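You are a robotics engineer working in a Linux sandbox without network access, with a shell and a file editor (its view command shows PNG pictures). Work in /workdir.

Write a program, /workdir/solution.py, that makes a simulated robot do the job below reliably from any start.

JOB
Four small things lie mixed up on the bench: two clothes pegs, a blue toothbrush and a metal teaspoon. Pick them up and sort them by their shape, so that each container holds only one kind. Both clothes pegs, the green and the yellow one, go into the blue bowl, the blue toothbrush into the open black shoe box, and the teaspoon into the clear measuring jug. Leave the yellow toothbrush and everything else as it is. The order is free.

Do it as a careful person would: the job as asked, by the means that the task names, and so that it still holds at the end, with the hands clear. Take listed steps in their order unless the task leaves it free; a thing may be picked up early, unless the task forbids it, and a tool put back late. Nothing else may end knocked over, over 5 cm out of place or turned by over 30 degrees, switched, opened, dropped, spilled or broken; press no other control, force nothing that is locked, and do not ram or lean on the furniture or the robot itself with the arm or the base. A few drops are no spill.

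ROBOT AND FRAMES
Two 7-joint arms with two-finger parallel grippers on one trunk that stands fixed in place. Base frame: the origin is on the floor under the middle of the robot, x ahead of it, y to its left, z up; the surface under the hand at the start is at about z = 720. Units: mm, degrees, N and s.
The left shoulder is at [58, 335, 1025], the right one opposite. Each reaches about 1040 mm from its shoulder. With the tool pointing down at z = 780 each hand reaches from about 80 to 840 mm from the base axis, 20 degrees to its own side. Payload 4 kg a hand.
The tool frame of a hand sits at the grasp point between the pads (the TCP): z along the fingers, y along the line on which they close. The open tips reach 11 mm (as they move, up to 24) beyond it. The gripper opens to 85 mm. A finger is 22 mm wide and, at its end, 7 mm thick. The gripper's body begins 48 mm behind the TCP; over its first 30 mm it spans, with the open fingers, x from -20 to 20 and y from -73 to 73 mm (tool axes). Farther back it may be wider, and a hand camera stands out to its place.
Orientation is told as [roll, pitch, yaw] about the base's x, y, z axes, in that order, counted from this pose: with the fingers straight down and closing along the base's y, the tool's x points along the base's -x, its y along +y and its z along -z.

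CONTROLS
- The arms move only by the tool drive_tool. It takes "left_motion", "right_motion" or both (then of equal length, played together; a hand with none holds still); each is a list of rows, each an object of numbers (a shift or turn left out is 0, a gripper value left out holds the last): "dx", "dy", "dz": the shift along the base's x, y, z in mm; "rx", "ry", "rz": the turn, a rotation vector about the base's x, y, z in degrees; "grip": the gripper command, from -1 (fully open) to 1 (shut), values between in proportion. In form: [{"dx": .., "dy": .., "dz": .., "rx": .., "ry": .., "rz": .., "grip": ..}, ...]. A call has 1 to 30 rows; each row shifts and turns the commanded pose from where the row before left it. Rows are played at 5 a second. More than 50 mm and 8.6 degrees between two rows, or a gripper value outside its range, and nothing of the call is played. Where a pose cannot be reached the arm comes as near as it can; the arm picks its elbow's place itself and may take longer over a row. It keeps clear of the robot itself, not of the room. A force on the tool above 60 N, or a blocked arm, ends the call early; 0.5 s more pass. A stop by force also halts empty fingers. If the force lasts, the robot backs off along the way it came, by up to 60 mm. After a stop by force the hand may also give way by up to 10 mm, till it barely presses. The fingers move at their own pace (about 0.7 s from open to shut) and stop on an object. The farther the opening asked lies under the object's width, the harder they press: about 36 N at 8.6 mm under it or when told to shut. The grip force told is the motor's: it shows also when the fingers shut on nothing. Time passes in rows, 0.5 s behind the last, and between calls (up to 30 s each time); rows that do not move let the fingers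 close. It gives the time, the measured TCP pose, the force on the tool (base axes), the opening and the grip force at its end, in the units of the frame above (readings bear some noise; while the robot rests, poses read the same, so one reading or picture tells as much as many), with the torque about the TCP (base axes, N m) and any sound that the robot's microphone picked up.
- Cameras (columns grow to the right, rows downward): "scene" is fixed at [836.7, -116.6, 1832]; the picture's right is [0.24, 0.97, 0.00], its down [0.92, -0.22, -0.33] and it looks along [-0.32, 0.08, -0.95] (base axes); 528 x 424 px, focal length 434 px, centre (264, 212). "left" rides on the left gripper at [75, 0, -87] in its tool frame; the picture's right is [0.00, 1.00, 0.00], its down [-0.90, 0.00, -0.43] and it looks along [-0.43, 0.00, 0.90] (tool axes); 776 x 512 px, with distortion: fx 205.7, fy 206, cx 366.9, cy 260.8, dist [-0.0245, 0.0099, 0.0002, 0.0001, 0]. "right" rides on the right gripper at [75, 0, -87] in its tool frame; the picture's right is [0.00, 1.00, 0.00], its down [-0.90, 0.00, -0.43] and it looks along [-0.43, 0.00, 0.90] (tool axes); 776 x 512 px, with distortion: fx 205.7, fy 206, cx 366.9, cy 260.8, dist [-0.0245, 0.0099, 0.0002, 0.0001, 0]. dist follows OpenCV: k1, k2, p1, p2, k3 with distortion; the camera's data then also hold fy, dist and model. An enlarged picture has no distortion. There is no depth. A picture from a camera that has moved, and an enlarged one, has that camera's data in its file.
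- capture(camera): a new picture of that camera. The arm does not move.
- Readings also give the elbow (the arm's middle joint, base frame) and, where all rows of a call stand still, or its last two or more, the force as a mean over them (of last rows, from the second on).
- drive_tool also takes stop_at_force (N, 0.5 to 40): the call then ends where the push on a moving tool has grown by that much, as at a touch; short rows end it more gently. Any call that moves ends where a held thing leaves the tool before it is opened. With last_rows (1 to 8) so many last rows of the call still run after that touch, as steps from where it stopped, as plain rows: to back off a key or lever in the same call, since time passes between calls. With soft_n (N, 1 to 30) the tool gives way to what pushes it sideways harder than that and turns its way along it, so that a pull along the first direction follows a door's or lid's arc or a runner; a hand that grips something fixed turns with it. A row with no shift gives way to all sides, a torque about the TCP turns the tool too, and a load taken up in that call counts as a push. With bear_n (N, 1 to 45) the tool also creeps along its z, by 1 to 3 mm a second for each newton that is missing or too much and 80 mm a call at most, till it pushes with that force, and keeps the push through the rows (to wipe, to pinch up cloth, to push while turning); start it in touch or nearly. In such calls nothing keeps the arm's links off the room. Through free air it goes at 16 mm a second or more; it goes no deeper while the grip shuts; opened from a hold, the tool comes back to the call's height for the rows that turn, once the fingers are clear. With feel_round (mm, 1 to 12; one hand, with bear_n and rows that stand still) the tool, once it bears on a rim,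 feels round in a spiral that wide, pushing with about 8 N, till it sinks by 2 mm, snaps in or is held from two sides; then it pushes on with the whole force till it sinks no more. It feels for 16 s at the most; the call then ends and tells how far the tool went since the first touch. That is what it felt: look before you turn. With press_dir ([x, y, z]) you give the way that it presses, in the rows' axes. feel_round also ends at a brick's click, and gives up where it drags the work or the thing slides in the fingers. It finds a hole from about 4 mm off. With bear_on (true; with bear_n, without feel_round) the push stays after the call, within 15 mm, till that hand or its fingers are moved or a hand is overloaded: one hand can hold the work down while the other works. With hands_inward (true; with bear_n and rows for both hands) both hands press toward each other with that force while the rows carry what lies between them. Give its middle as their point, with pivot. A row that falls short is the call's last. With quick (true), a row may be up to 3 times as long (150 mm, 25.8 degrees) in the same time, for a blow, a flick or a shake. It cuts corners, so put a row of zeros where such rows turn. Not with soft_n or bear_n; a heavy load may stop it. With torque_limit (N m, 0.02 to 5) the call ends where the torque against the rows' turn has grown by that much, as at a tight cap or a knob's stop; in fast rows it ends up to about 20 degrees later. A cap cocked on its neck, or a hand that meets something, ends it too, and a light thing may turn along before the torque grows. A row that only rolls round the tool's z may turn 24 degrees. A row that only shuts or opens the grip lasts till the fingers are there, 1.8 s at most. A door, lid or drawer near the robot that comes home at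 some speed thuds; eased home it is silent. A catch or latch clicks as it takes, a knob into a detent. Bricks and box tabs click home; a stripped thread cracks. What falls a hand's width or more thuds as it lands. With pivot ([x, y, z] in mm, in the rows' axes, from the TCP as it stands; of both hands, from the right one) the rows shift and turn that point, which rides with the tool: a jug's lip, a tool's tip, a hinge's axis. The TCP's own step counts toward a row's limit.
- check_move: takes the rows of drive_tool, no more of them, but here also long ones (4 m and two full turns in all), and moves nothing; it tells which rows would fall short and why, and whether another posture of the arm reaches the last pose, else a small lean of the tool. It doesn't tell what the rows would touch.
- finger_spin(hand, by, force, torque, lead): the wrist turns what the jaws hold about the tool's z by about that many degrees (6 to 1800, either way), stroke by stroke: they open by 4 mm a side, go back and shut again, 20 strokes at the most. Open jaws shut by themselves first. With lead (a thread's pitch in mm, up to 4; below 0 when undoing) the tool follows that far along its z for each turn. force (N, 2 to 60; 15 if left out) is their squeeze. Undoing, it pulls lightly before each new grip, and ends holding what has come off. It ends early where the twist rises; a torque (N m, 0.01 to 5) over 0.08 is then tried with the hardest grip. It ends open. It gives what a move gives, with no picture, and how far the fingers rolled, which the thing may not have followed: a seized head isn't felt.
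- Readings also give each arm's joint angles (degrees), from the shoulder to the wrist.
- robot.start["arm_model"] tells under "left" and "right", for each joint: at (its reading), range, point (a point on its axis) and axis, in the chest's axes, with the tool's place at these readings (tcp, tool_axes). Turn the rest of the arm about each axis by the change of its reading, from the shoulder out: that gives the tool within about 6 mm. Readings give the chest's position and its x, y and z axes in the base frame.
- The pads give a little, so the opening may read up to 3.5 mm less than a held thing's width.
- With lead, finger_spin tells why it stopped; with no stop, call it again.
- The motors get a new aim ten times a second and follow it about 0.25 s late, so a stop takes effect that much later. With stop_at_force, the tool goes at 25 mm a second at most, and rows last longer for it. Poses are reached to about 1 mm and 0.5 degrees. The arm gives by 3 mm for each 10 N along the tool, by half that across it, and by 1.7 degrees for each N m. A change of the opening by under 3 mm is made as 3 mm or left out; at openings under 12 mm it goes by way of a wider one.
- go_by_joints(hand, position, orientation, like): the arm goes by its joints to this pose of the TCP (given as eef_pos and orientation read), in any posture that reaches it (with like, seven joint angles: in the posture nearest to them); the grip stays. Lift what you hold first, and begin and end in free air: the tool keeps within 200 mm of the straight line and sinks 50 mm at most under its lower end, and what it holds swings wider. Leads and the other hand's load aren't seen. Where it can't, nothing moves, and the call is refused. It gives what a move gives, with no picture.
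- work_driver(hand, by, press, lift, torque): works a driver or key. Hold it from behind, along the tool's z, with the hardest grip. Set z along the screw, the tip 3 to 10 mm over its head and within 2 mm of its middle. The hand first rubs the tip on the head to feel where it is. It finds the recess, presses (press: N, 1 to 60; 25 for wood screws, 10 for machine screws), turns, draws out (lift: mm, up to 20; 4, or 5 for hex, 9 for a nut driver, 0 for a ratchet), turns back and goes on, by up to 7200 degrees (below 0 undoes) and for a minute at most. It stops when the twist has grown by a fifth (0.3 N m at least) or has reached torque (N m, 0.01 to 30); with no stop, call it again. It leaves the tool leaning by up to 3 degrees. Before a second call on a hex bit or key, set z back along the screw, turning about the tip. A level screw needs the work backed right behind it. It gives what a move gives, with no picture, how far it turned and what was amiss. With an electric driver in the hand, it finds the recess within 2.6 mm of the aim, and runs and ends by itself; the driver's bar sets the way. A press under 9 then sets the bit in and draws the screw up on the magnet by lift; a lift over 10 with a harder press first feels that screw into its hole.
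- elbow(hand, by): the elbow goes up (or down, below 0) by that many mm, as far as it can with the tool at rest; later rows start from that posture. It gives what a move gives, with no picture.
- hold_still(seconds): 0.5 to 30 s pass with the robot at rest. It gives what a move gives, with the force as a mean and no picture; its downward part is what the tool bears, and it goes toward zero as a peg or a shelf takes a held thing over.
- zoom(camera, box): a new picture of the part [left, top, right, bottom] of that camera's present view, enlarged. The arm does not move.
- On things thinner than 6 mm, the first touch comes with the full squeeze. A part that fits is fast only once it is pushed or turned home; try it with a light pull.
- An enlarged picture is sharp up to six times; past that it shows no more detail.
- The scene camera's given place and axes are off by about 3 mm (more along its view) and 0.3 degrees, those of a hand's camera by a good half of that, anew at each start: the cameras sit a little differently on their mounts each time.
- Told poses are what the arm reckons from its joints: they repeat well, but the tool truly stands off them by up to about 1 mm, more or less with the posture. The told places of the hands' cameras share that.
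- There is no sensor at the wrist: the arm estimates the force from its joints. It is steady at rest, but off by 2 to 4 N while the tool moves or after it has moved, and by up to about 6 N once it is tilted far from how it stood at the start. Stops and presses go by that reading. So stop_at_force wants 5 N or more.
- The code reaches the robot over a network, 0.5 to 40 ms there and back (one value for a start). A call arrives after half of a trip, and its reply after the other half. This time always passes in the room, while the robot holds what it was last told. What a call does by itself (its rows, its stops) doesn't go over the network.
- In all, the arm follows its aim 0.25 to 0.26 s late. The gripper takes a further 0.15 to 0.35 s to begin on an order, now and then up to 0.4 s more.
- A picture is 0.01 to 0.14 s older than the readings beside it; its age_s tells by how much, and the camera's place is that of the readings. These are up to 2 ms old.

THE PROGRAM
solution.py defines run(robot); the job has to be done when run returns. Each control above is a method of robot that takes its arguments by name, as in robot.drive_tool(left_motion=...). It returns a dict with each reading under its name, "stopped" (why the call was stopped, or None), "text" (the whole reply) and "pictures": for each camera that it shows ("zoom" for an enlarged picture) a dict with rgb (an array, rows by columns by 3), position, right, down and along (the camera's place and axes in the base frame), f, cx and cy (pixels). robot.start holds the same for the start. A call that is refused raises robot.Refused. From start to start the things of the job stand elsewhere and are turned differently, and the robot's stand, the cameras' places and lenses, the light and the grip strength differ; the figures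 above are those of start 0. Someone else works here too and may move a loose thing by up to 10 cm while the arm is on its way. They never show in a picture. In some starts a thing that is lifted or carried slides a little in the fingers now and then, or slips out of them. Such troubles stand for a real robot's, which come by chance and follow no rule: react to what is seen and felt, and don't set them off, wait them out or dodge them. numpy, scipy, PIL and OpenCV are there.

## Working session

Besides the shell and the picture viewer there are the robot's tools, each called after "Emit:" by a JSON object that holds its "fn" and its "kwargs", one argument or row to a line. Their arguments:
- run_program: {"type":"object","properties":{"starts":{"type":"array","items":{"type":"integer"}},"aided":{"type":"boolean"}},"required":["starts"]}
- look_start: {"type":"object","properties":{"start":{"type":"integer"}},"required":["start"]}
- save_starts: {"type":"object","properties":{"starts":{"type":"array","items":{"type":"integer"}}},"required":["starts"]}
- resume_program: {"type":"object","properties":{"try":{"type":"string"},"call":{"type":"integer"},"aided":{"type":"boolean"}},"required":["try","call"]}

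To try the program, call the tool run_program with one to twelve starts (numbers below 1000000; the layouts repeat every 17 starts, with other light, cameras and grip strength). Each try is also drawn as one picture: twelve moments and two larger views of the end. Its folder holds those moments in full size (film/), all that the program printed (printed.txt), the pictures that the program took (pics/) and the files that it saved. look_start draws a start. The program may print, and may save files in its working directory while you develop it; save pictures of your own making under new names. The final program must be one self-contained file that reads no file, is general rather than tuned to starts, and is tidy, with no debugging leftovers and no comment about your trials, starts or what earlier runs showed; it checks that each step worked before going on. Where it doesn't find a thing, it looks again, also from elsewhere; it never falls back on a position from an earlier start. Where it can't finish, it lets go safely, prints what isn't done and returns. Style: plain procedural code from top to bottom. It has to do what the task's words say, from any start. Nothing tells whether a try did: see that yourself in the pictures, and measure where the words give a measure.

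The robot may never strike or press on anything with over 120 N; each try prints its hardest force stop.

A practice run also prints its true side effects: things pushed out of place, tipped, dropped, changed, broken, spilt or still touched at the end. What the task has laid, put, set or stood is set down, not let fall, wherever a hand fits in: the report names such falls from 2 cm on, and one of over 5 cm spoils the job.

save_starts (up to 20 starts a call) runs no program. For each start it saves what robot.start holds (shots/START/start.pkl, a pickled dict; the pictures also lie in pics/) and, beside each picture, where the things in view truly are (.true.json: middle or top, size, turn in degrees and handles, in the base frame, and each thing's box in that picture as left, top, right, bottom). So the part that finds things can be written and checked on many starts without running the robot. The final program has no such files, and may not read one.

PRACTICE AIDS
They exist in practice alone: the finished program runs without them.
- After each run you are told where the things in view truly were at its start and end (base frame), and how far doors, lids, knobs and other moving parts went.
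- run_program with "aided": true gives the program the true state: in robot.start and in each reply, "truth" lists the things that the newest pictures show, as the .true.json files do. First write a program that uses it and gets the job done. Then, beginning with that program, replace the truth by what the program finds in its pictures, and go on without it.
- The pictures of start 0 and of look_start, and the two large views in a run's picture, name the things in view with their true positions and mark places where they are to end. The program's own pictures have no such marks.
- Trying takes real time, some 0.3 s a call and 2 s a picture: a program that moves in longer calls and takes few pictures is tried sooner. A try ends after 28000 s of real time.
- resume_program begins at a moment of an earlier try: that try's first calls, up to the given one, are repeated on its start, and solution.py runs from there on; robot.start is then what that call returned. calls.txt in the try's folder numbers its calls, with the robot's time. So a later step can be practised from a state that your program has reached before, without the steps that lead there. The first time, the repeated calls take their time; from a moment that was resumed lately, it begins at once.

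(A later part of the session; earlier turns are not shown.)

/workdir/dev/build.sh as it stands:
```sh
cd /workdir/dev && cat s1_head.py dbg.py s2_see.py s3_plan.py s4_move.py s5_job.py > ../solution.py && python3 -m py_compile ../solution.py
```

```bash
cd /workdir && sh dev/build.sh && wc -l dev/s*.py solution.py && cat dev/s1_head.py dev/dbg.py dev/s2_see.py
```

```text
    75 dev/s1_head.py
   312 dev/s2_see.py
   207 dev/s3_plan.py
   115 dev/s4_move.py
   305 dev/s5_job.py
    15 dev/sheet.py
  1021 solution.py
  2050 total
"""Sort two clothes pegs, a toothbrush and a teaspoon into the bowl, the shoe box and the jug.

Units are mm, degrees and N, in the base frame. A place is (x, y, heading) on the bench.
"""
import itertools

import cv2
import numpy as np
from scipy import ndimage
from scipy.spatial.transform import Rotation

BENCH = 720.0
AREA_LOW, AREA_HIGH = np.array([180.0, -720.0]), np.array([960.0, 660.0])
UP = np.array([0.0, 0.0, 1.0])
TOOL_DOWN = np.diag([-1.0, 1.0, -1.0])
SIDE = {'left': 1, 'right': -1}
SHOULDER = {'left': np.array([58.0, 335.0]), 'right': np.array([58.0, -335.0])}
PARK = {'left': ((300, 430, 1130), 65), 'right': ((300, -430, 1130), -65)}
LENS = np.array([75.0, 0.0, -87.0])
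SHOULDER_Z, UPPER_ARM, FOREARM, WRIST = 1025.0, 420.0, 314.0, 310.0
CRUISE = BENCH + 210

GOAL = {'green peg': 'bowl', 'yellow peg': 'bowl', 'toothbrush': 'box', 'teaspoon': 'jug'}
LENGTH = {'green peg': 72.0, 'yellow peg': 72.0, 'toothbrush': 179.0, 'teaspoon': 140.0}
WIDTH = {'green peg': 17.0, 'yellow peg': 17.0, 'toothbrush': 14.0, 'teaspoon': 9.0}

RIM = {'bowl': 84.0, 'box': 116.0, 'jug': 145.0, 'rack': 128.0}
HALF = {'box': np.array([155.5, 95.5]), 'rack': np.array([153.0, 128.0])}
# Outer radius of the round containers at some heights over the bench.
PROFILE = {'bowl': np.array([[4, 47], [12, 55], [20, 61], [30, 67], [45, 74], [60, 79], [84, 85.0]]),
           'jug': np.array([[4, 50], [145, 60.0]])}
OUTER = {'bowl': 85.0, 'jug': 98.0}
WALL = {'bowl': 5.0, 'box': 4.0, 'jug': 3.0}
FLOOR = {None: 0.0, 'bowl': 4.0, 'box': 4.0, 'jug': 4.0, 'rack': 0.0}


def heading(degrees):
    return np.stack([np.cos(np.radians(degrees)), np.sin(np.radians(degrees))], -1)


def bearing(vector):
    return np.degrees(np.arctan2(vector[1], vector[0]))


def spread(places, points):
    """Bench coordinates of a thing's own points (along, across), for one place or many."""
    places = np.asarray(places, float)[..., None, :]
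    along = heading(places[..., 2])
    return places[..., :2] + points[:, :1] * along + points[:, 1:2] * along[..., ::-1] * [-1, 1]


def unspread(place, xy):
    """The own coordinates (along, across) of bench points, for a thing at this place."""
    return (xy - place[:2]) @ heading(place[2] + np.array([0, 90])).T


def turned(axis, degrees):
    """Rotation matrices about the axis 'x', 'y' or 'z'."""
    vectors = np.multiply.outer(degrees, np.eye(3)['xyz'.index(axis)])
    return Rotation.from_rotvec(vectors, degrees=True).as_matrix()


def wrap(degrees, period=360):
    return (degrees + period / 2) % period - period / 2


def lattice(*axes):
    return np.stack(np.meshgrid(*axes, indexing='ij'), -1).astype(float)


def disc(radius):
    size = 2 * int(round(radius)) + 1
    return cv2.getStructuringElement(cv2.MORPH_ELLIPSE, (size, size))



NOTE = {}
DEBUG = {}
np.set_printoptions(suppress=True, legacy='1.25', linewidth=200)
import re
def note(*a):
    open('log.txt', 'a').write(re.sub(r' +', ' ', ' '.join(map(str, ('%.0f' % DEBUG['cell']['now']['t'], *a))).replace('array', '').replace("'", '')) + '\n')
# ---------------------------------------------------------------- seeing

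def project(picture, points):
    offset = points - picture['position']
    depth = np.maximum(offset @ picture['along'], 1e-3)
    x, y = offset @ picture['right'] / depth, offset @ picture['down'] / depth
    if 'dist' in picture:
        k1, k2, p1, p2, k3 = picture['dist']
        r = x * x + y * y
        x, y = x * k + 2 * p1 * x * y + p2 * (r + 2 * x * x), y * k + p1 * (r + 2 * y * y) + 2 * p2 * x * y
    return np.stack([picture['cx'] + picture['f'] * x, picture['cy'] + picture.get('fy', picture['f']) * y], -1)


def behind_fingers(rays, opening):
    """Which rays of a hand camera (tool axes) end on its own gripper."""
    depth = np.maximum(rays[..., 2], 1e-3)
    ahead, aside = -rays[..., 0] / depth, abs(rays[..., 1]) / depth
    fingers = (ahead > 0.52) & (aside < (opening / 2 + 17) / 95 + np.maximum(0, ahead - 0.65))
    gap = aside < (opening / 2 - 3) / 115
    return (fingers & ~gap) | (ahead > 1.0)


def top_view(pictures, low, high, step, tone=0.0, grip=None):
    """Lay one camera's pictures onto the bench's plane.

    The layers are log brightness and the log ratios of green to red and to blue, each less the
    bench's own tone. grip is the tool's axes and opening, for a hand's camera.
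    """
    cells = lattice(np.arange(low[0], high[0], step), np.arange(low[1], high[1], step), [BENCH])[:, :, 0]
    rgb, seen = np.full(cells.shape, 80, np.float32), np.zeros(cells.shape[:2], bool)
    for picture in pictures:
        pixels = np.clip(project(picture, cells), -9, 9999).astype(np.float32)
        inside = ((pixels > -0.6) & (pixels < np.array(picture['rgb'].shape[1::-1]) - 0.4)).all(-1) & ~seen
        smooth = cv2.GaussianBlur(picture['rgb'].astype(np.float32), (0, 0), 0.6)
        rgb[inside] = cv2.remap(smooth, pixels, None, cv2.INTER_LINEAR, borderMode=cv2.BORDER_REPLICATE)[inside]
        seen |= inside
    eye = pictures[0]['position']
    if grip is not None:
        seen &= ~behind_fingers((cells - eye) @ grip[0], grip[1])
    red, green, blue = np.moveaxis(np.log(rgb + 6), -1, 0)
    layers = np.stack([(red + green + blue) / 3, green - red, green - blue], -1) - np.float32(tone)
    layers[~seen] = 0
    return {'eye': eye, 'low': np.asarray(low, float), 'step': step, 'seen': seen, 'cells': cells[..., :2],
            'layers': layers, 'light': layers[..., 0], 'green': layers[..., 1], 'yellow': layers[..., 2]}


def bench_tone(picture, grip):
    """The bench's colour as this camera shows it: the commonest one in front of the robot."""
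    view = top_view([picture], (330, -450), (620, 450), 4.0, grip=grip)
    colours = view['layers'][view['seen']]
    tone = np.median(colours, 0)
    for _ in range(3):
        apart = np.linalg.norm((colours - tone) * [0.2, 1, 1], axis=1)
        tone = np.median(colours[apart <= np.percentile(apart, 60)], 0)
    return tone


def bench_bounds(view):
    """The bench's corners: its front and left edges are where its colour ends."""
    wood = (abs(blurred(view, view['yellow'], 2)) < 0.1) & (blurred(view, view['green'], 2) < 0.09)
    x, y = view['cells'][:, 0, 0], view['cells'][0, :, 1]
    rows = (wood.sum(1) / np.maximum(view['seen'].sum(1), 1) - 0.5)[x < 480]
    front = x[np.argmin(np.cumsum(rows))]
    strip = (x > front) & (x < front + 400)
    columns = np.where(y > 300, wood[strip].sum(0) - 0.25 * view['seen'][strip].sum(0), 1)
    return np.array([front, AREA_LOW[1]]), np.array([AREA_HIGH[0], y[np.argmax(np.cumsum(columns))]])


def over_bench(view, bounds, margin):
    return ((view['cells'] > bounds[0] - margin) & (view['cells'] < bounds[1] + margin)).all(-1)


def to_bench(view, xy, height):
    """Where a point at this height over the bench appears in the view."""
    eye = view['eye']
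    return eye[:2] + (xy - eye[:2]) * (eye[2] - BENCH) / (eye[2] - BENCH - height)


def from_bench(view, xy, height):
    eye = view['eye']
    return eye[:2] + (xy - eye[:2]) * (eye[2] - BENCH - height) / (eye[2] - BENCH)


def blurred(view, layer, sigma):
    """A smoothed layer, NaN where the view shows nothing."""
    weight = cv2.GaussianBlur(view['seen'].astype(np.float32), (0, 0), sigma / view['step'])
    total = cv2.GaussianBlur((layer * view['seen']).astype(np.float32), (0, 0), sigma / view['step'])
    return np.where(view['seen'], total / np.maximum(weight, 1e-3), np.nan)


def sample(view, layer, xy):
    index = np.moveaxis((xy - view['low']) / view['step'], -1, 0)
    return ndimage.map_coordinates(layer, index, order=1, cval=np.nan)


def mean_seen(values, least):
    """Mean of the values that were seen; it shrinks where under that share of them were."""
    return np.nansum(values, -1) / np.maximum(np.isfinite(values).sum(-1), least * values.shape[-1])


def climb(score, place, steps):
    """Improve a place by trying its neighbours, at each (mm, degrees) step in turn."""
    for shift, turn in steps:
        near = np.arange(-2, 3)
        trials = place + lattice(near * shift, near * shift, near * turn if turn else [0]).reshape(-1, 3)
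        place = trials[np.argmax(score(trials))]
    return place


def paint(view, name):
    """Mask of the colour that this thing has."""
    light, green, yellow = view['light'], view['green'], view['yellow']
    if name == 'green peg':
        return (green > 0.36) & (yellow > 0.14) & (yellow < green + 0.25)
    if name == 'yellow peg':
        return (yellow > 0.52) & (light > -0.1) & (green > -0.2) & (green < 0.3)
    return (green > 0.26) & (yellow < -0.13)


def coloured(view):
    return paint(view, 'green peg') | paint(view, 'yellow peg') | paint(view, 'toothbrush')


def outline(view, name, places):
    """Points and outward normals of a container's outline in the view; of the box or rack, its rim."""
    if name in HALF:
        shares = np.linspace(-0.92, 0.92, 14)
        normals = np.repeat([[1.0, 0], [-1, 0], [0, 1], [0, -1]], len(shares), 0)
        rim = (normals + np.tile(shares, 4)[:, None] * abs(normals[:, ::-1])) * (HALF[name] - 1.5)
        return to_bench(view, spread(places, rim), RIM[name]), spread(places * [0, 0, 1], normals)
    normals = heading(np.arange(0, 360, 7.5))
    rings = np.stack([to_bench(view, places[..., None, :2] + radius * normals, height)
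                      for height, radius in PROFILE[name][[0, len(PROFILE[name]) // 2, -1]]])
    outermost = np.argmax((rings * normals).sum(-1), 0)
    return np.take_along_axis(rings, outermost[None, ..., None], 0)[0], normals


def silhouette(view, name, place, margin):
    """Mask of what a container covers in the view."""
    points = outline(view, name, place)[0]
    if name in HALF:
        corners = spread(place, lattice([-1, 1], [-1, 1]).reshape(-1, 2) * HALF[name])
        points = np.r_[corners, to_bench(view, corners, RIM[name])]
    hull = cv2.convexHull(((points - view['low']) / view['step'])[:, ::-1].round().astype(np.int32))
    mask = cv2.fillConvexPoly(np.zeros(view['seen'].shape, np.uint8), hull, 1)
    return (cv2.dilate if margin > 0 else cv2.erode)(mask, disc(abs(margin) / view['step'])) > 0


def find_fixture(view, name, low, high):
    """The place between these corners at which a container's or the rack's outline fits best, or None."""
    if name == 'box':
        layer = np.clip(view['yellow'], 0, 0.3) / 0.3
    elif name == 'bowl':
        layer = np.clip(view['green'] - view['yellow'] - 0.3, 0, 0.6) / 0.6
    elif name == 'rack':
        wires = np.nan_to_num(blurred(view, view['green'], 1.8) - blurred(view, view['green'], 7))
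        layer = cv2.morphologyEx(np.clip(wires / 0.02 - 0.7, 0, 1), cv2.MORPH_CLOSE, disc(14 / view['step']))
    else:
        layer = np.where(coloured(view), 0, np.clip(view['green'], -0.1, 0.25)) / 0.15

    def scorer(gap):
        smooth = blurred(view, layer, gap * 0.6)

        def score(places):
            points, normals = outline(view, name, places)
            drop = sample(view, smooth, points - gap * normals) - sample(view, smooth, points + gap * normals)
            return mean_seen(np.tanh(2 * drop), 0.55)
        return score

    spots = lattice(np.arange(low[0], high[0], 12), np.arange(low[1], high[1], 12)).reshape(-1, 2)
    spots = spots[~(sample(view, blurred(view, layer, 15), to_bench(view, spots, RIM[name])) < 0.4)]
    if not len(spots):
        return None
    turn = float(name in HALF)
    angles = np.arange(0, 180, 9) if name in HALF else [0]
    coarse, fine = scorer(14), scorer(4)
    starts = np.concatenate([np.c_[spots, np.full(len(spots), angle)] for angle in angles])
    scores = np.concatenate([coarse(part) for part in np.array_split(starts, len(angles))])
    fits = []
    while len(fits) < 5 and len(starts):
        start = starts[np.argmax(scores)]
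        place = climb(coarse, start, [(4, 2.5 * turn)])
        fits.append(climb(fine, place, [(3, 1.2 * turn), (1.2, 0.5 * turn), (0.5, 0.2 * turn)]))
        others = np.linalg.norm(starts[:, :2] - start[:2], axis=1) > 30
        starts, scores = starts[others], scores[others]
    scores = fine(np.array(fits))
    NOTE[name] = np.sort(scores)[::-1].round(2), np.array(fits)[np.argsort(-scores)]
    return fits[np.argmax(scores)] if scores.max() > 0.55 else None


def find_painted(view, name, allowed):
    """A peg or the toothbrush: the best long patch of its colour. The toothbrush heads for its bristles."""
    step = view['step']
    raw = (paint(view, name) & allowed).astype(np.uint8)
    labels, count = ndimage.label(cv2.morphologyEx(raw, cv2.MORPH_CLOSE, disc(6 / step)))
    brink = ~ndimage.binary_erosion(view['seen'], iterations=3)
    best = None
    for label in 1 + np.flatnonzero(np.bincount(labels.ravel(), minlength=count + 1)[1:] * step ** 2 > 150):
        patch = labels == label
        if brink[patch].any() or name == 'yellow peg' and np.percentile(view['yellow'][patch], 70) < 0.62:
            continue
        points = from_bench(view, view['cells'][patch], 6)
        middle = points.mean(0)
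        axes = np.linalg.svd(points - middle, full_matrices=False)[2]
        own = (points - middle) @ axes.T
        (first, near), (last, far) = np.percentile(own, [0.2, 99.8], axis=0)
        share = (last - first + step) / LENGTH[name]
        if not 0.25 < share < 1.25 or not 4 < far - near < 36:
            continue
        if -first > last:
            axes, first, last = -axes, -last, -first
        along = first + LENGTH[name] / 2 if name == 'toothbrush' and share > 0.75 else (first + last) / 2
        found = {'place': np.r_[middle + along * axes[0], bearing(axes[0])], 'whole': share > 0.78,
                 'fit': min(share, 1 / share)}
        if best is None or found['fit'] > best['fit']:
            best = found
    return best


def oddness(view):
    """From 0 to 1, how far each spot differs from its surroundings, painted things aside."""
    step = view['step']
    shrink = max(1, int(round(4 / step)))
    small = np.clip(view['layers'][::shrink, ::shrink] * [60, 200, 200] + 128, 0, 255).astype(np.uint8)
    ground = cv2.medianBlur(np.ascontiguousarray(small), 2 * int(34 / (shrink * step)) + 1).astype(np.float32)
    ground = (cv2.resize(ground, view['seen'].shape[::-1]) - 128) / [60, 200, 200]
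    apart = cv2.GaussianBlur(view['layers'], (0, 0), 0.8 / step) - ground
    odd = np.tanh((np.linalg.norm(apart / [0.6, 0.13, 0.2], axis=-1)) ** 2)
    odd[cv2.dilate(coloured(view).astype(np.uint8), disc(4 / step)) > 0] = 0
    return odd


def find_spoon(view, allowed):
    """The teaspoon, heading for its scoop: a spoon's shape that differs from its surroundings."""
    step = view['step']
    odd = blurred(view, oddness(view), 1.5)
    glitter = blurred(view, abs(blurred(view, view['light'], 1) - blurred(view, view['light'], 4)), 2)

    stem = np.c_[np.linspace(-66, 18, 15), np.zeros(15)]
    flank = np.c_[np.zeros(15), np.linspace(8.5, 6.5, 15)]
    around = heading(np.linspace(-140, 140, 18))
    scoop = [47, 0] + np.r_[around * [19, 11], around[::2] * [10, 6]]
    beyond = np.r_[[47, 0] + around * [28, 19], [[-75, 0], [-78, 0], [-81, 0]]]

    def score(places):
        def value(layer, points, height, unseen):
            return np.nan_to_num(sample(view, layer, to_bench(view, spread(places, points), height)), nan=unseen)
        rise = np.interp(stem[:, :1], [-70, 18], [1, 13])
        sides = np.maximum(value(odd, stem + flank, rise, 1), value(odd, stem - flank, rise, 1))
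        handle = (value(odd, stem, rise, 0) - sides).mean(-1)
        bowl = value(odd, scoop, 10, 0).mean(-1) - 1.4 * value(odd, beyond, 10, 0.7).mean(-1)
        shine = np.minimum(value(glitter, scoop, 10, 0).mean(-1) / 0.12, 1)
        return np.sqrt(np.maximum(handle, 0) * np.maximum(bowl, 0)) * shine

    blobs = np.nan_to_num(blurred(view, np.nan_to_num(odd), 8) - blurred(view, np.nan_to_num(odd), 24))
    peaks = (blobs == ndimage.maximum_filter(blobs, int(14 / step))) & (blobs > 0.08) & allowed
    spots = from_bench(view, view['cells'][peaks][np.argsort(-blobs[peaks])[:80]], 10)
    if not len(spots):
        return None
    angles = np.arange(0, 360, 3.0)
    starts = np.array([np.c_[spot - 47 * heading(angles), angles] for spot in spots])
    scores = score(starts)
    starts = starts[np.arange(len(spots)), scores.argmax(1)][np.argsort(-scores.max(1))[:8]]
    fits = np.array([climb(score, start, [(2.5, 2), (1.5, 1), (0.6, 0.5)]) for start in starts])
    scores = score(fits)
    NOTE['teaspoon'] = np.sort(scores)[::-1].round(2), fits[np.argsort(-scores)]
    return {'place': fits[np.argmax(scores)], 'whole': True, 'fit': scores.max()} if scores.max() > 0.45 else None


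def metal_in_jug(view, place):
    """Whether something dark or shining shows against the jug's milky inside."""
    inside = np.linalg.norm(from_bench(view, view['cells'], RIM['jug']) - place[:2], axis=-1) < 48
    inside &= view['seen']
    if not inside.any():
        return False
    apart = (view['layers'][inside] - np.median(view['layers'][inside], 0)) / [0.55, 0.25, 0.3]
    NOTE['metal'] = np.count_nonzero(np.linalg.norm(apart, axis=1) > 1) * view['step'] ** 2
    return np.count_nonzero(np.linalg.norm(apart, axis=1) > 1) * view['step'] ** 2 > 200


def find_thing(view, name, fixtures, allowed):
    """Look for a small thing where that mask allows, but not on the fixtures that look like it."""
    for alike in {'toothbrush': ['bowl'], 'teaspoon': ['jug', 'rack']}.get(name, []):
        if alike in fixtures:
            allowed = allowed & ~silhouette(view, alike, fixtures[alike], -10 if alike == 'rack' else 9)
    return find_spoon(view, allowed) if name == 'teaspoon' else find_painted(view, name, allowed)


def still_there(view, name, place):
    """Whether what the view shows of a thing's middle line is covered by it, and the line beyond its ends is not."""
    marks = oddness(view) > 0.7 if name == 'teaspoon' else paint(view, name)
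    marks = np.where(view['seen'], cv2.dilate(marks.astype(np.uint8), disc(5 / view['step'])), np.nan)
    half = LENGTH[name] / 2
    shares = []
    for along in (np.arange(8 - half, half - (24 if name == 'toothbrush' else 8), 2),
                  np.outer([-1, 1], half + np.arange(16, 30, 2)).ravel()):
        values = sample(view, marks, to_bench(view, spread(place, np.c_[along, 0 * along]), 8))
        shares.append(mean_seen(values, 0.05))
    NOTE['still'] = np.round(shares, 2)
    return shares[0] > 0.7 and shares[1] < 0.45


def find_clutter(view, bounds, fixtures):
    """A map of the distance to other bulky things, which show as wide grey patches."""
    step = view['step']
    grey = (blurred(view, view['green'], 1) > 0.115) & over_bench(view, bounds, -12)
    for name, place in fixtures.items():
        grey &= ~silhouette(view, name, place, 45 if name == 'jug' else 8)
    grey = cv2.morphologyEx(grey.astype(np.uint8), cv2.MORPH_OPEN, disc(18 / step))
    away = np.minimum(cv2.distanceTransform(1 - grey, cv2.DIST_L2, 3), 999) * step
    return {'low': view['low'], 'step': step, 'away': away}
```

```bash
cd /workdir && cat dev/s3_plan.py dev/s4_move.py
```

```text
# ---------------------------------------------------------------- planning

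def tip_reach(opening):
    """How far the finger tips reach beyond the TCP."""
    return np.sqrt(57.5 ** 2 - (opening / 2 - 5.7) ** 2) - 33


def hand_points(opening):
    """Points on the outside of the hand and its camera, in the tool frame."""
    tip, pad = tip_reach(opening), opening / 2
    knuckle = np.interp(opening, [30, 85], [66, 73])
    # Each cross-section is an octagon: its z, the corner on the x side, the corner on the y side.
    sections = np.array([[-200, 40, 17, 17, 40], [-103, 39, 16, 16, 39], [-85, 30, 30, 15, 42], [-72, 20, 30, 14, knuckle],
                         [tip - 46, 19.5, pad + 14, 14, pad + 30], [tip - 7, 11, pad + 7, 11, pad + 14],
                         [tip - 3, 11, pad, 11, pad + 7], [tip, 11, pad, 11, pad + 7]])
    parts = []
    for z in np.r_[sections[:, 0], np.arange(-112, tip - 10, 9)]:
        x1, y1, x2, y2 = (np.interp(z, sections[:, 0], column) for column in sections.T[1:])
        quarter = np.array([[x1, 0, z], [x1, y1 / 2, z], [x1, y1, z], [x2, y2, z], [0, y2, z]])
        parts.append(np.unique((quarter * lattice([-1, 1], [-1, 1], [1])).reshape(-1, 3), axis=0))
    for x, y, z in (((65, 95), 15, (-86, -118)), ((-62, -30), 20, (-86, -122)), ((30, 75), 46, (-138, -172))):
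        parts.append(lattice(np.linspace(*x, 3), [-y, 0, y], z).reshape(-1, 3))
    return np.concatenate(parts)


def underside(name):
    """Points on a small thing as it lies, in its own frame."""
    if name == 'teaspoon':
        return np.array([[-70, 0, 0], [-25, 0, 6], [17, 0, 12], [45, 0, 0], [48, -14, 9], [48, 14, 9], [70, 0, 9.0]])
    return lattice(np.linspace(-0.5, 0.5, 7) * LENGTH[name], [-WIDTH[name] / 2, WIDTH[name] / 2], [0]).reshape(-1, 3)


def beyond(own, half):
    """Signed distance of points from a rectangle with these half sizes."""
    over = abs(own) - half
    return np.linalg.norm(np.maximum(over, 0), axis=-1) + np.minimum(over.max(-1), 0)


def wall_distance(name, place, xy):
    """Signed distance on the bench from a fixture's rim."""
    if name in HALF:
        return beyond(unspread(place, xy), HALF[name])
    return np.linalg.norm(xy - place[:2], axis=-1) - PROFILE[name][-1, 1]


def holder(cell, xy):
    """The fixture within whose rim this point lies, or None."""
    return next((name for name, place in cell['fixtures'].items() if wall_distance(name, place, xy) < -4), None)


def room(cell, points, inside, own):
    """How much room each point has. All under a rim counts as solid, but for the container worked in."""
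    xy, height = points[..., :2], points[..., 2] - BENCH

    def gap(aside, top):
        return beyond(np.maximum(np.stack([aside, height - top], -1) + 500, 0), 500)

    gaps = [np.full(height.shape, 200.0)]
    for name, place in cell['fixtures'].items():
        aside = wall_distance(name, place, xy)
        if name in PROFILE:
            radius = aside + PROFILE[name][-1, 1]
            aside = radius - np.interp(height, *PROFILE[name].T) if name == inside else radius - OUTER[name]
        gaps.append(gap(-aside - WALL[name] if name == inside and name in WALL else aside, RIM[name]))
    for name, thing in cell['things'].items():
        if name != own:
            spot = unspread(thing['place'], xy)
            spot[..., 1] = np.maximum(abs(spot[..., 1]) - 9 * (name == 'teaspoon') * (spot[..., 0] > 22), 0)
            aside = beyond(spot, np.array([LENGTH[name], WIDTH[name]]) / 2)
            gaps.append(2 + 2 * gap(aside, 15 + FLOOR[inside]))
    # Clutter is only known roughly, so it is shunned but rules nothing out.
    away = np.nan_to_num(sample(cell['clutter'], cell['clutter']['away'], xy), nan=200)
    return np.minimum(np.min(gaps, 0), np.maximum(gap(away, 110), 5))


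def in_reach(hand, positions, axes):
    """Whether the arm gets to these poses without being folded, stretched or bent at the wrist to its limit."""
    wrists = positions - WRIST * axes[..., 2] - np.r_[SHOULDER[hand], SHOULDER_Z]
    span = np.linalg.norm(wrists, axis=-1)
    forearm = np.arccos(np.clip((span ** 2 + FOREARM ** 2 - UPPER_ARM ** 2) / (2 * span * FOREARM), -1, 1))
    bend = np.arccos(np.clip((wrists * axes[..., 2]).sum(-1) / span, -1, 1)) - forearm
    return (span > 250) & (span < 724) & (np.degrees(bend) < 102)


def wrist_roll(hand, positions, axes):
    """The yaw of tool poses, and the yaw at which the arm's last joint stands mid-range there."""
    wrists = positions - WRIST * axes[..., 2]
    yaw = np.degrees(np.arctan2(-axes[..., 1, 0] - axes[..., 0, 1], axes[..., 1, 1] - axes[..., 0, 0]))
    return yaw, bearing((wrists[..., :2] - SHOULDER[hand]).T) + SIDE[hand] * 168


def best_poses(cell, hand, positions, axes, cost, points, inside, own):
    """The cheapest few (cost, index) among poses that are in reach and leave these tool points room.

    A point's fourth number is how much less room it needs than the others.
    """
    above = np.c_[positions[:, :2], np.maximum(positions[:, 2], CRUISE)]
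    usable = in_reach(hand, positions, axes) & in_reach(hand, above, axes)
    cost = cost + np.maximum(abs(wrap(np.subtract(*wrist_roll(hand, positions, axes)))) - 120, 0) / 30
    order = np.array([index for index in np.argsort(cost) if usable[index] and np.isfinite(cost[index])], int)
    best = []
    for first in range(0, len(order), 150):
        part = order[first:first + 150]
        if len(best) == 8 and cost[part[0]] > best[-1][0]:
            break
        placed = positions[part, None] + points[:, :3] @ axes[part].transpose(0, 2, 1)
        least = (room(cell, placed, inside, own) + points[:, 3]).min(1)
        total = cost[part] + np.maximum(18 - least, 0) ** 2 / 25
        best = sorted(best + list(zip(total[least > 3], part[least > 3])))[:8]
        NOTE.setdefault('least', {}).update(zip(part, least))
    return best


def plan_grasps(cell, hand, name):
    """Ways to take a thing with this hand, best first."""
    place = cell['things'][name]['place']
    inside = holder(cell, place[:2])
    # The spoon is taken near its handle's end with the hand leaning that way, so that it can hang into the jug.
    if name == 'teaspoon':
        offsets, offset_cost, liked_pitch = [-26, -34, -17, -6], [0, 0, 1, 2.4], -40
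    elif name == 'toothbrush':
        offsets, offset_cost, liked_pitch = [0, -15, 15, -35, 30, -55], [0, 0.3, 0.5, 1.2, 1.5, 3], 0
    else:
        offsets, offset_cost, liked_pitch = [0, 10, -10], [0, 1.5, 1.5], 0
    needs = np.outer([5, 45, 110], [np.sin(np.radians(liked_pitch)), 0, np.cos(np.radians(liked_pitch))]) + [offsets[0], 0, 0]
    styles = [(0, WIDTH[name], WIDTH[name] + 26, 0), (0, WIDTH[name], WIDTH[name] + 14, 0.8)]
    if 'peg' in name:
        styles.append((90, LENGTH[name], 85, 4))
    grasps = []
    for across, width, opening, style_cost in styles:
        choices = lattice([0] if across else range(len(offsets)), [0, -15, 15], [0, -8, 8, -16, 16],
                          [0, -12, 12, -22, 22, -32, 32, -40, 40], [0, 180]).reshape(-1, 5)
        choice, twist, roll, pitch, flip = choices.T
        offset = np.take(offsets, choice.astype(int))
        tilt = turned('y', pitch) @ turned('z', flip) @ TOOL_DOWN
        own_axes = turned('z', across + twist) @ turned('x', roll) @ tilt
        points = hand_points(opening)
        lowest = (own_axes[:, 2] @ points.T).min(1)
        closing = (tip_reach(width) - tip_reach(opening)) * -own_axes[:, 2, 2]
        own = np.c_[offset, 0 * offset, 0 * offset] - tip_reach(width) * own_axes[..., 2]
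        own[:, 2] = closing + 0.3 - lowest

        # Both pads have to reach well down the thing's sides.
        corners = lattice([-width / 2, width / 2], [-11, 11], [tip_reach(width)])[:, :, 0, [1, 0, 2]]
        pads = own[:, None, None] + np.einsum('nij,pcj->npci', own_axes, corners)
        top = np.interp(pads[..., 0], [-70, -50, 17], [1.5, 4.3, 14]) if name == 'teaspoon' else 10
        bite = (top - pads[..., 2]).max(2).min(1)

        camera_low = own[:, 2] + own_axes[:, 2] @ LENS < 75
        cost = (style_cost + np.take(offset_cost, choice.astype(int)) + abs(pitch - liked_pitch) / 15
                + (roll / 8) ** 2 + 1.5 * (twist / 15) ** 2 + np.maximum(6 - bite, 0) + 1.5 * camera_low)
        cost[(bite < 4) | ((twist != 0) & bool(across))] = np.inf
        axes = turned('z', place[2]) @ own_axes
        positions = own @ turned('z', place[2]).T + np.r_[place[:2], BENCH + FLOOR[inside]]
        for total, k in best_poses(cell, hand, positions, axes, cost, np.c_[points, np.zeros(len(points))], inside, name):
            square = turned('z', across) @ tilt[k]
            seat = np.r_[offset[k] - tip_reach(width) * square[0, 2], -tip_reach(width) * square[1, 2], own[k, 2]]
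            grasps.append({'cost': total, 'position': positions[k], 'axes': axes[k], 'opening': opening,
                           'width': width, 'closing': closing[k], 'tilt': tilt[k], 'centre': -seat @ square,
                           'shape': (underside(name) - seat) @ square, 'needs': (needs - seat) @ square,
                           'NOTE': (across, opening, offset[k], *choices[k, 1:], round(bite[k], 1), round(NOTE['least'][k]))})
    return sorted(grasps, key=lambda grasp: grasp['cost'])[:8]


def release_opening(grasp):
    return min(grasp['width'] + 10, 85)


def plan_set_downs(cell, hand, name, grasp, goal, most_drop):
    """Poses in which to let go of the held thing, best first: in its container, or else on a free spot."""
    front = cell['bounds'][0][0]
    if goal == 'jug':
        spots, slopes = lattice([-4, -10, -16, -22], [0]), [58, 52, 64, 70]
    elif goal:
        spots, slopes = lattice([0, -10, 10], [0, -12, 12, -30, 30]), [0, -12, 12, -22, 22]
    else:
        spots, slopes = lattice(np.arange(front + 50, 620, 25), np.arange(-225, 301, 25)), [0]
    spots = spots.reshape(-1, 2)
    choice, yaw, slope, drop = lattice(range(len(spots)), np.arange(0, 360, 15), slopes,
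                                       np.arange(0, most_drop + 1, 5)).reshape(-1, 4).T
    spots = spots[choice.astype(int)]
    axes = turned('z', yaw) @ turned('y', slope) @ grasp['tilt']
    middles = cell['fixtures'][goal][:2] + np.einsum('nij,nj->ni', turned('z', yaw)[:, :2, :2], spots) if goal else spots
    points = hand_points(release_opening(grasp))
    lowest = (axes[:, 2] @ np.r_[grasp['shape'], points].T).min(1)
    positions = np.c_[middles - axes[:, :2] @ grasp['centre'], BENCH + FLOOR[goal] + drop - lowest]

    # The wrist is best kept over the bench's middle, where nothing tall stands.
    outward = np.linalg.norm((positions - WRIST * axes[..., 2])[:, :2] - [450, 0], axis=1)
    cost = abs(slope - slopes[0]) / 12 + drop / 3 + np.maximum(outward - 300, 0) / 80
    if goal in ('bowl', 'box'):
        cost += np.linalg.norm(spots, axis=1) / 20
    if goal == 'box':
        cost += abs(wrap(yaw - cell['fixtures'][goal][2], 180)) / 30
    if not goal:
        # A free spot is well on the bench and leaves room for the best grasp.
        needed = positions[:, None] + grasp['needs'] @ axes.transpose(0, 2, 1)
        cost += np.maximum([70, 70, 95] - room(cell, needed, None, name), 0).max(1) / 6
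        cost += np.linalg.norm(needed[:, -1, :2] - [450, -30], axis=1) / 100
        cost[positions[:, 0] + (axes[:, 0] @ grasp['shape'].T).min(1) < front + 35] = np.inf
    slack = np.r_[np.zeros(len(points)), np.full(len(grasp['shape']), 10 if goal == 'bowl' else 3)]
    points = np.c_[np.r_[points, grasp['shape']], slack]
    return [{'cost': total, 'position': positions[k], 'axes': axes[k], 'middle': middles[k],
             'NOTE': (*spots[k], yaw[k], slope[k], drop[k], round(NOTE['least'][k]))}
            for total, k in best_poses(cell, hand, positions, axes, cost, points, goal, name)]


# ---------------------------------------------------------------- moving

def pose(cell, hand):
    turn = Rotation.from_euler('xyz', cell['now'][hand + '_orientation'], degrees=True)
    return np.array(cell['now'][hand + '_eef_pos'], float), turn.as_matrix() @ TOOL_DOWN


def opening_of(cell, hand):
    return cell['now'][hand + '_gripper_width']


def waypoint(hand, position, axes, last_joint=0.0):
    """A pose as (x, y, z, yaw, tilt about x, tilt about y), with the yaw counted within the last joint's range."""
    yaw, middle = wrist_roll(hand, position, axes)
    middle -= SIDE[hand] * last_joint
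    tilt = Rotation.from_matrix(axes @ TOOL_DOWN @ turned('z', -yaw)).as_rotvec(degrees=True)
    return np.r_[position, middle + wrap(yaw - middle), tilt[:2]]


def here(cell, hand):
    return waypoint(hand, *pose(cell, hand), cell['now'][hand + '_joint angles'][6])


def axes_along(way):
    tilts = Rotation.from_rotvec(np.c_[way[:, 4:], np.zeros(len(way))], degrees=True).as_matrix()
    return tilts @ turned('z', way[:, 3]) @ TOOL_DOWN


def rows_through(corners, shift=40.0, turn=8.0):
    """Rows that lead straight from each waypoint to the next, in steps of at most this size."""
    way = [corners[0]]
    for end in corners[1:]:
        leg = end - way[-1]
        count = np.ceil(max(np.linalg.norm(leg[:3]) / shift, np.linalg.norm(leg[3:]) / turn, 0.1))
        way += list(np.linspace(way[-1], end, int(count) + 1)[1:])
    way = np.array(way)
    axes = axes_along(way)
    turns = Rotation.from_matrix(axes[1:] @ axes[:-1].transpose(0, 2, 1)).as_rotvec(degrees=True)
    return [dict(zip(('dx', 'dy', 'dz', 'rx', 'ry', 'rz'), row)) for row in np.c_[np.diff(way[:, :3], axis=0), turns].tolist()]


def drive(cell, hand, rows, **options):
    """Play rows; tells whether they ran to their end."""
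    for first in range(0, len(rows), 30):
        cell['now'] = cell['robot'].drive_tool(**{hand + '_motion': rows[first:first + 30]}, **options)
        if cell['now']['stopped']:
            note(hand, 'stopped:', cell['now']['stopped'], cell['now'][hand + '_eef_pos'], cell['now'][hand + '_contact_force'])
            return False
    return True


def set_opening(cell, hand, opening):
    drive(cell, hand, [{'grip': 1 - opening / 42.5}])


def shift_hand(cell, hand, shift, step=40.0, **options):
    start = here(cell, hand)
    return drive(cell, hand, rows_through([start, start + np.r_[shift, 0, 0, 0]], step), **options)


def feel_to(cell, hand, position, axes):
    """Go slowly and straight to a pose, but stop at a touch; tells whether the hand got there."""
    start, end = here(cell, hand), waypoint(hand, position, axes)
    end[3] = start[3] + wrap(end[3] - start[3])
    drive(cell, hand, rows_through([start, end], 10), stop_at_force=9)
    return np.linalg.norm(pose(cell, hand)[0] - position) < 4


def route(cell, hand, position, axes):
    """Waypoints up and across to over a pose, so high that the hand and its load clear every rim."""
    start, end = here(cell, hand), waypoint(hand, position, axes)
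    points = np.r_[hand_points(30), cell['load'].get(hand, np.zeros((0, 3)))]
    lowest = (axes_along(np.linspace(start, end, 12))[:, 2] @ points.T).min()
    corners = np.array([start, start, end])
    corners[1:, 2] = np.maximum(corners[1:, 2], max(CRUISE, BENCH + max(RIM.values()) + 25 - lowest))
    return corners


def travel(cell, hand, position, axes):
    """Take the hand to over a pose; tells whether it got there."""
    for _ in range(2):
        corners = route(cell, hand, position, axes)
        if not drive(cell, hand, rows_through(corners)):
            return False
        now, now_axes = pose(cell, hand)
        note(hand, 'travel', corners[-1].round(), 'off', (now - corners[-1, :3]).round(1), 'J', cell['now'][hand + '_joint angles'], 'w', opening_of(cell, hand))
        if np.linalg.norm(now - corners[-1, :3]) < 5 and Rotation.from_matrix(now_axes @ axes.T).magnitude() < 0.04:
            return True
        note('EVENT short', cell['now']['text'][:300].replace('\n', ' / '))
    return False


def first_reachable(cell, hand, plans):
    """The first of these plans whose pose the arm can truly get to, or None."""
    for plan in plans:
        corners = route(cell, hand, plan['position'], plan['axes'])
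        rows = rows_through([*corners, waypoint(hand, plan['position'], plan['axes'])], 120, 22)
        answer = cell['robot'].check_move(**{hand + '_motion': rows[:30]})['text']
        if 'fall short' not in answer:
            return plan
        note(hand, 'out of reach', plan['NOTE'], answer[:200])
    return None


def park(cell, hand):
    """Put the hand aside, clear of the bench and of the scene camera's view."""
    position, axes = np.array(PARK[hand][0], float), turned('z', PARK[hand][1]) @ TOOL_DOWN
    if np.linalg.norm(pose(cell, hand)[0] - position) > 15:
        travel(cell, hand, position, axes)


def use(cell, hand):
    park(cell, 'left' if hand == 'right' else 'right')
```

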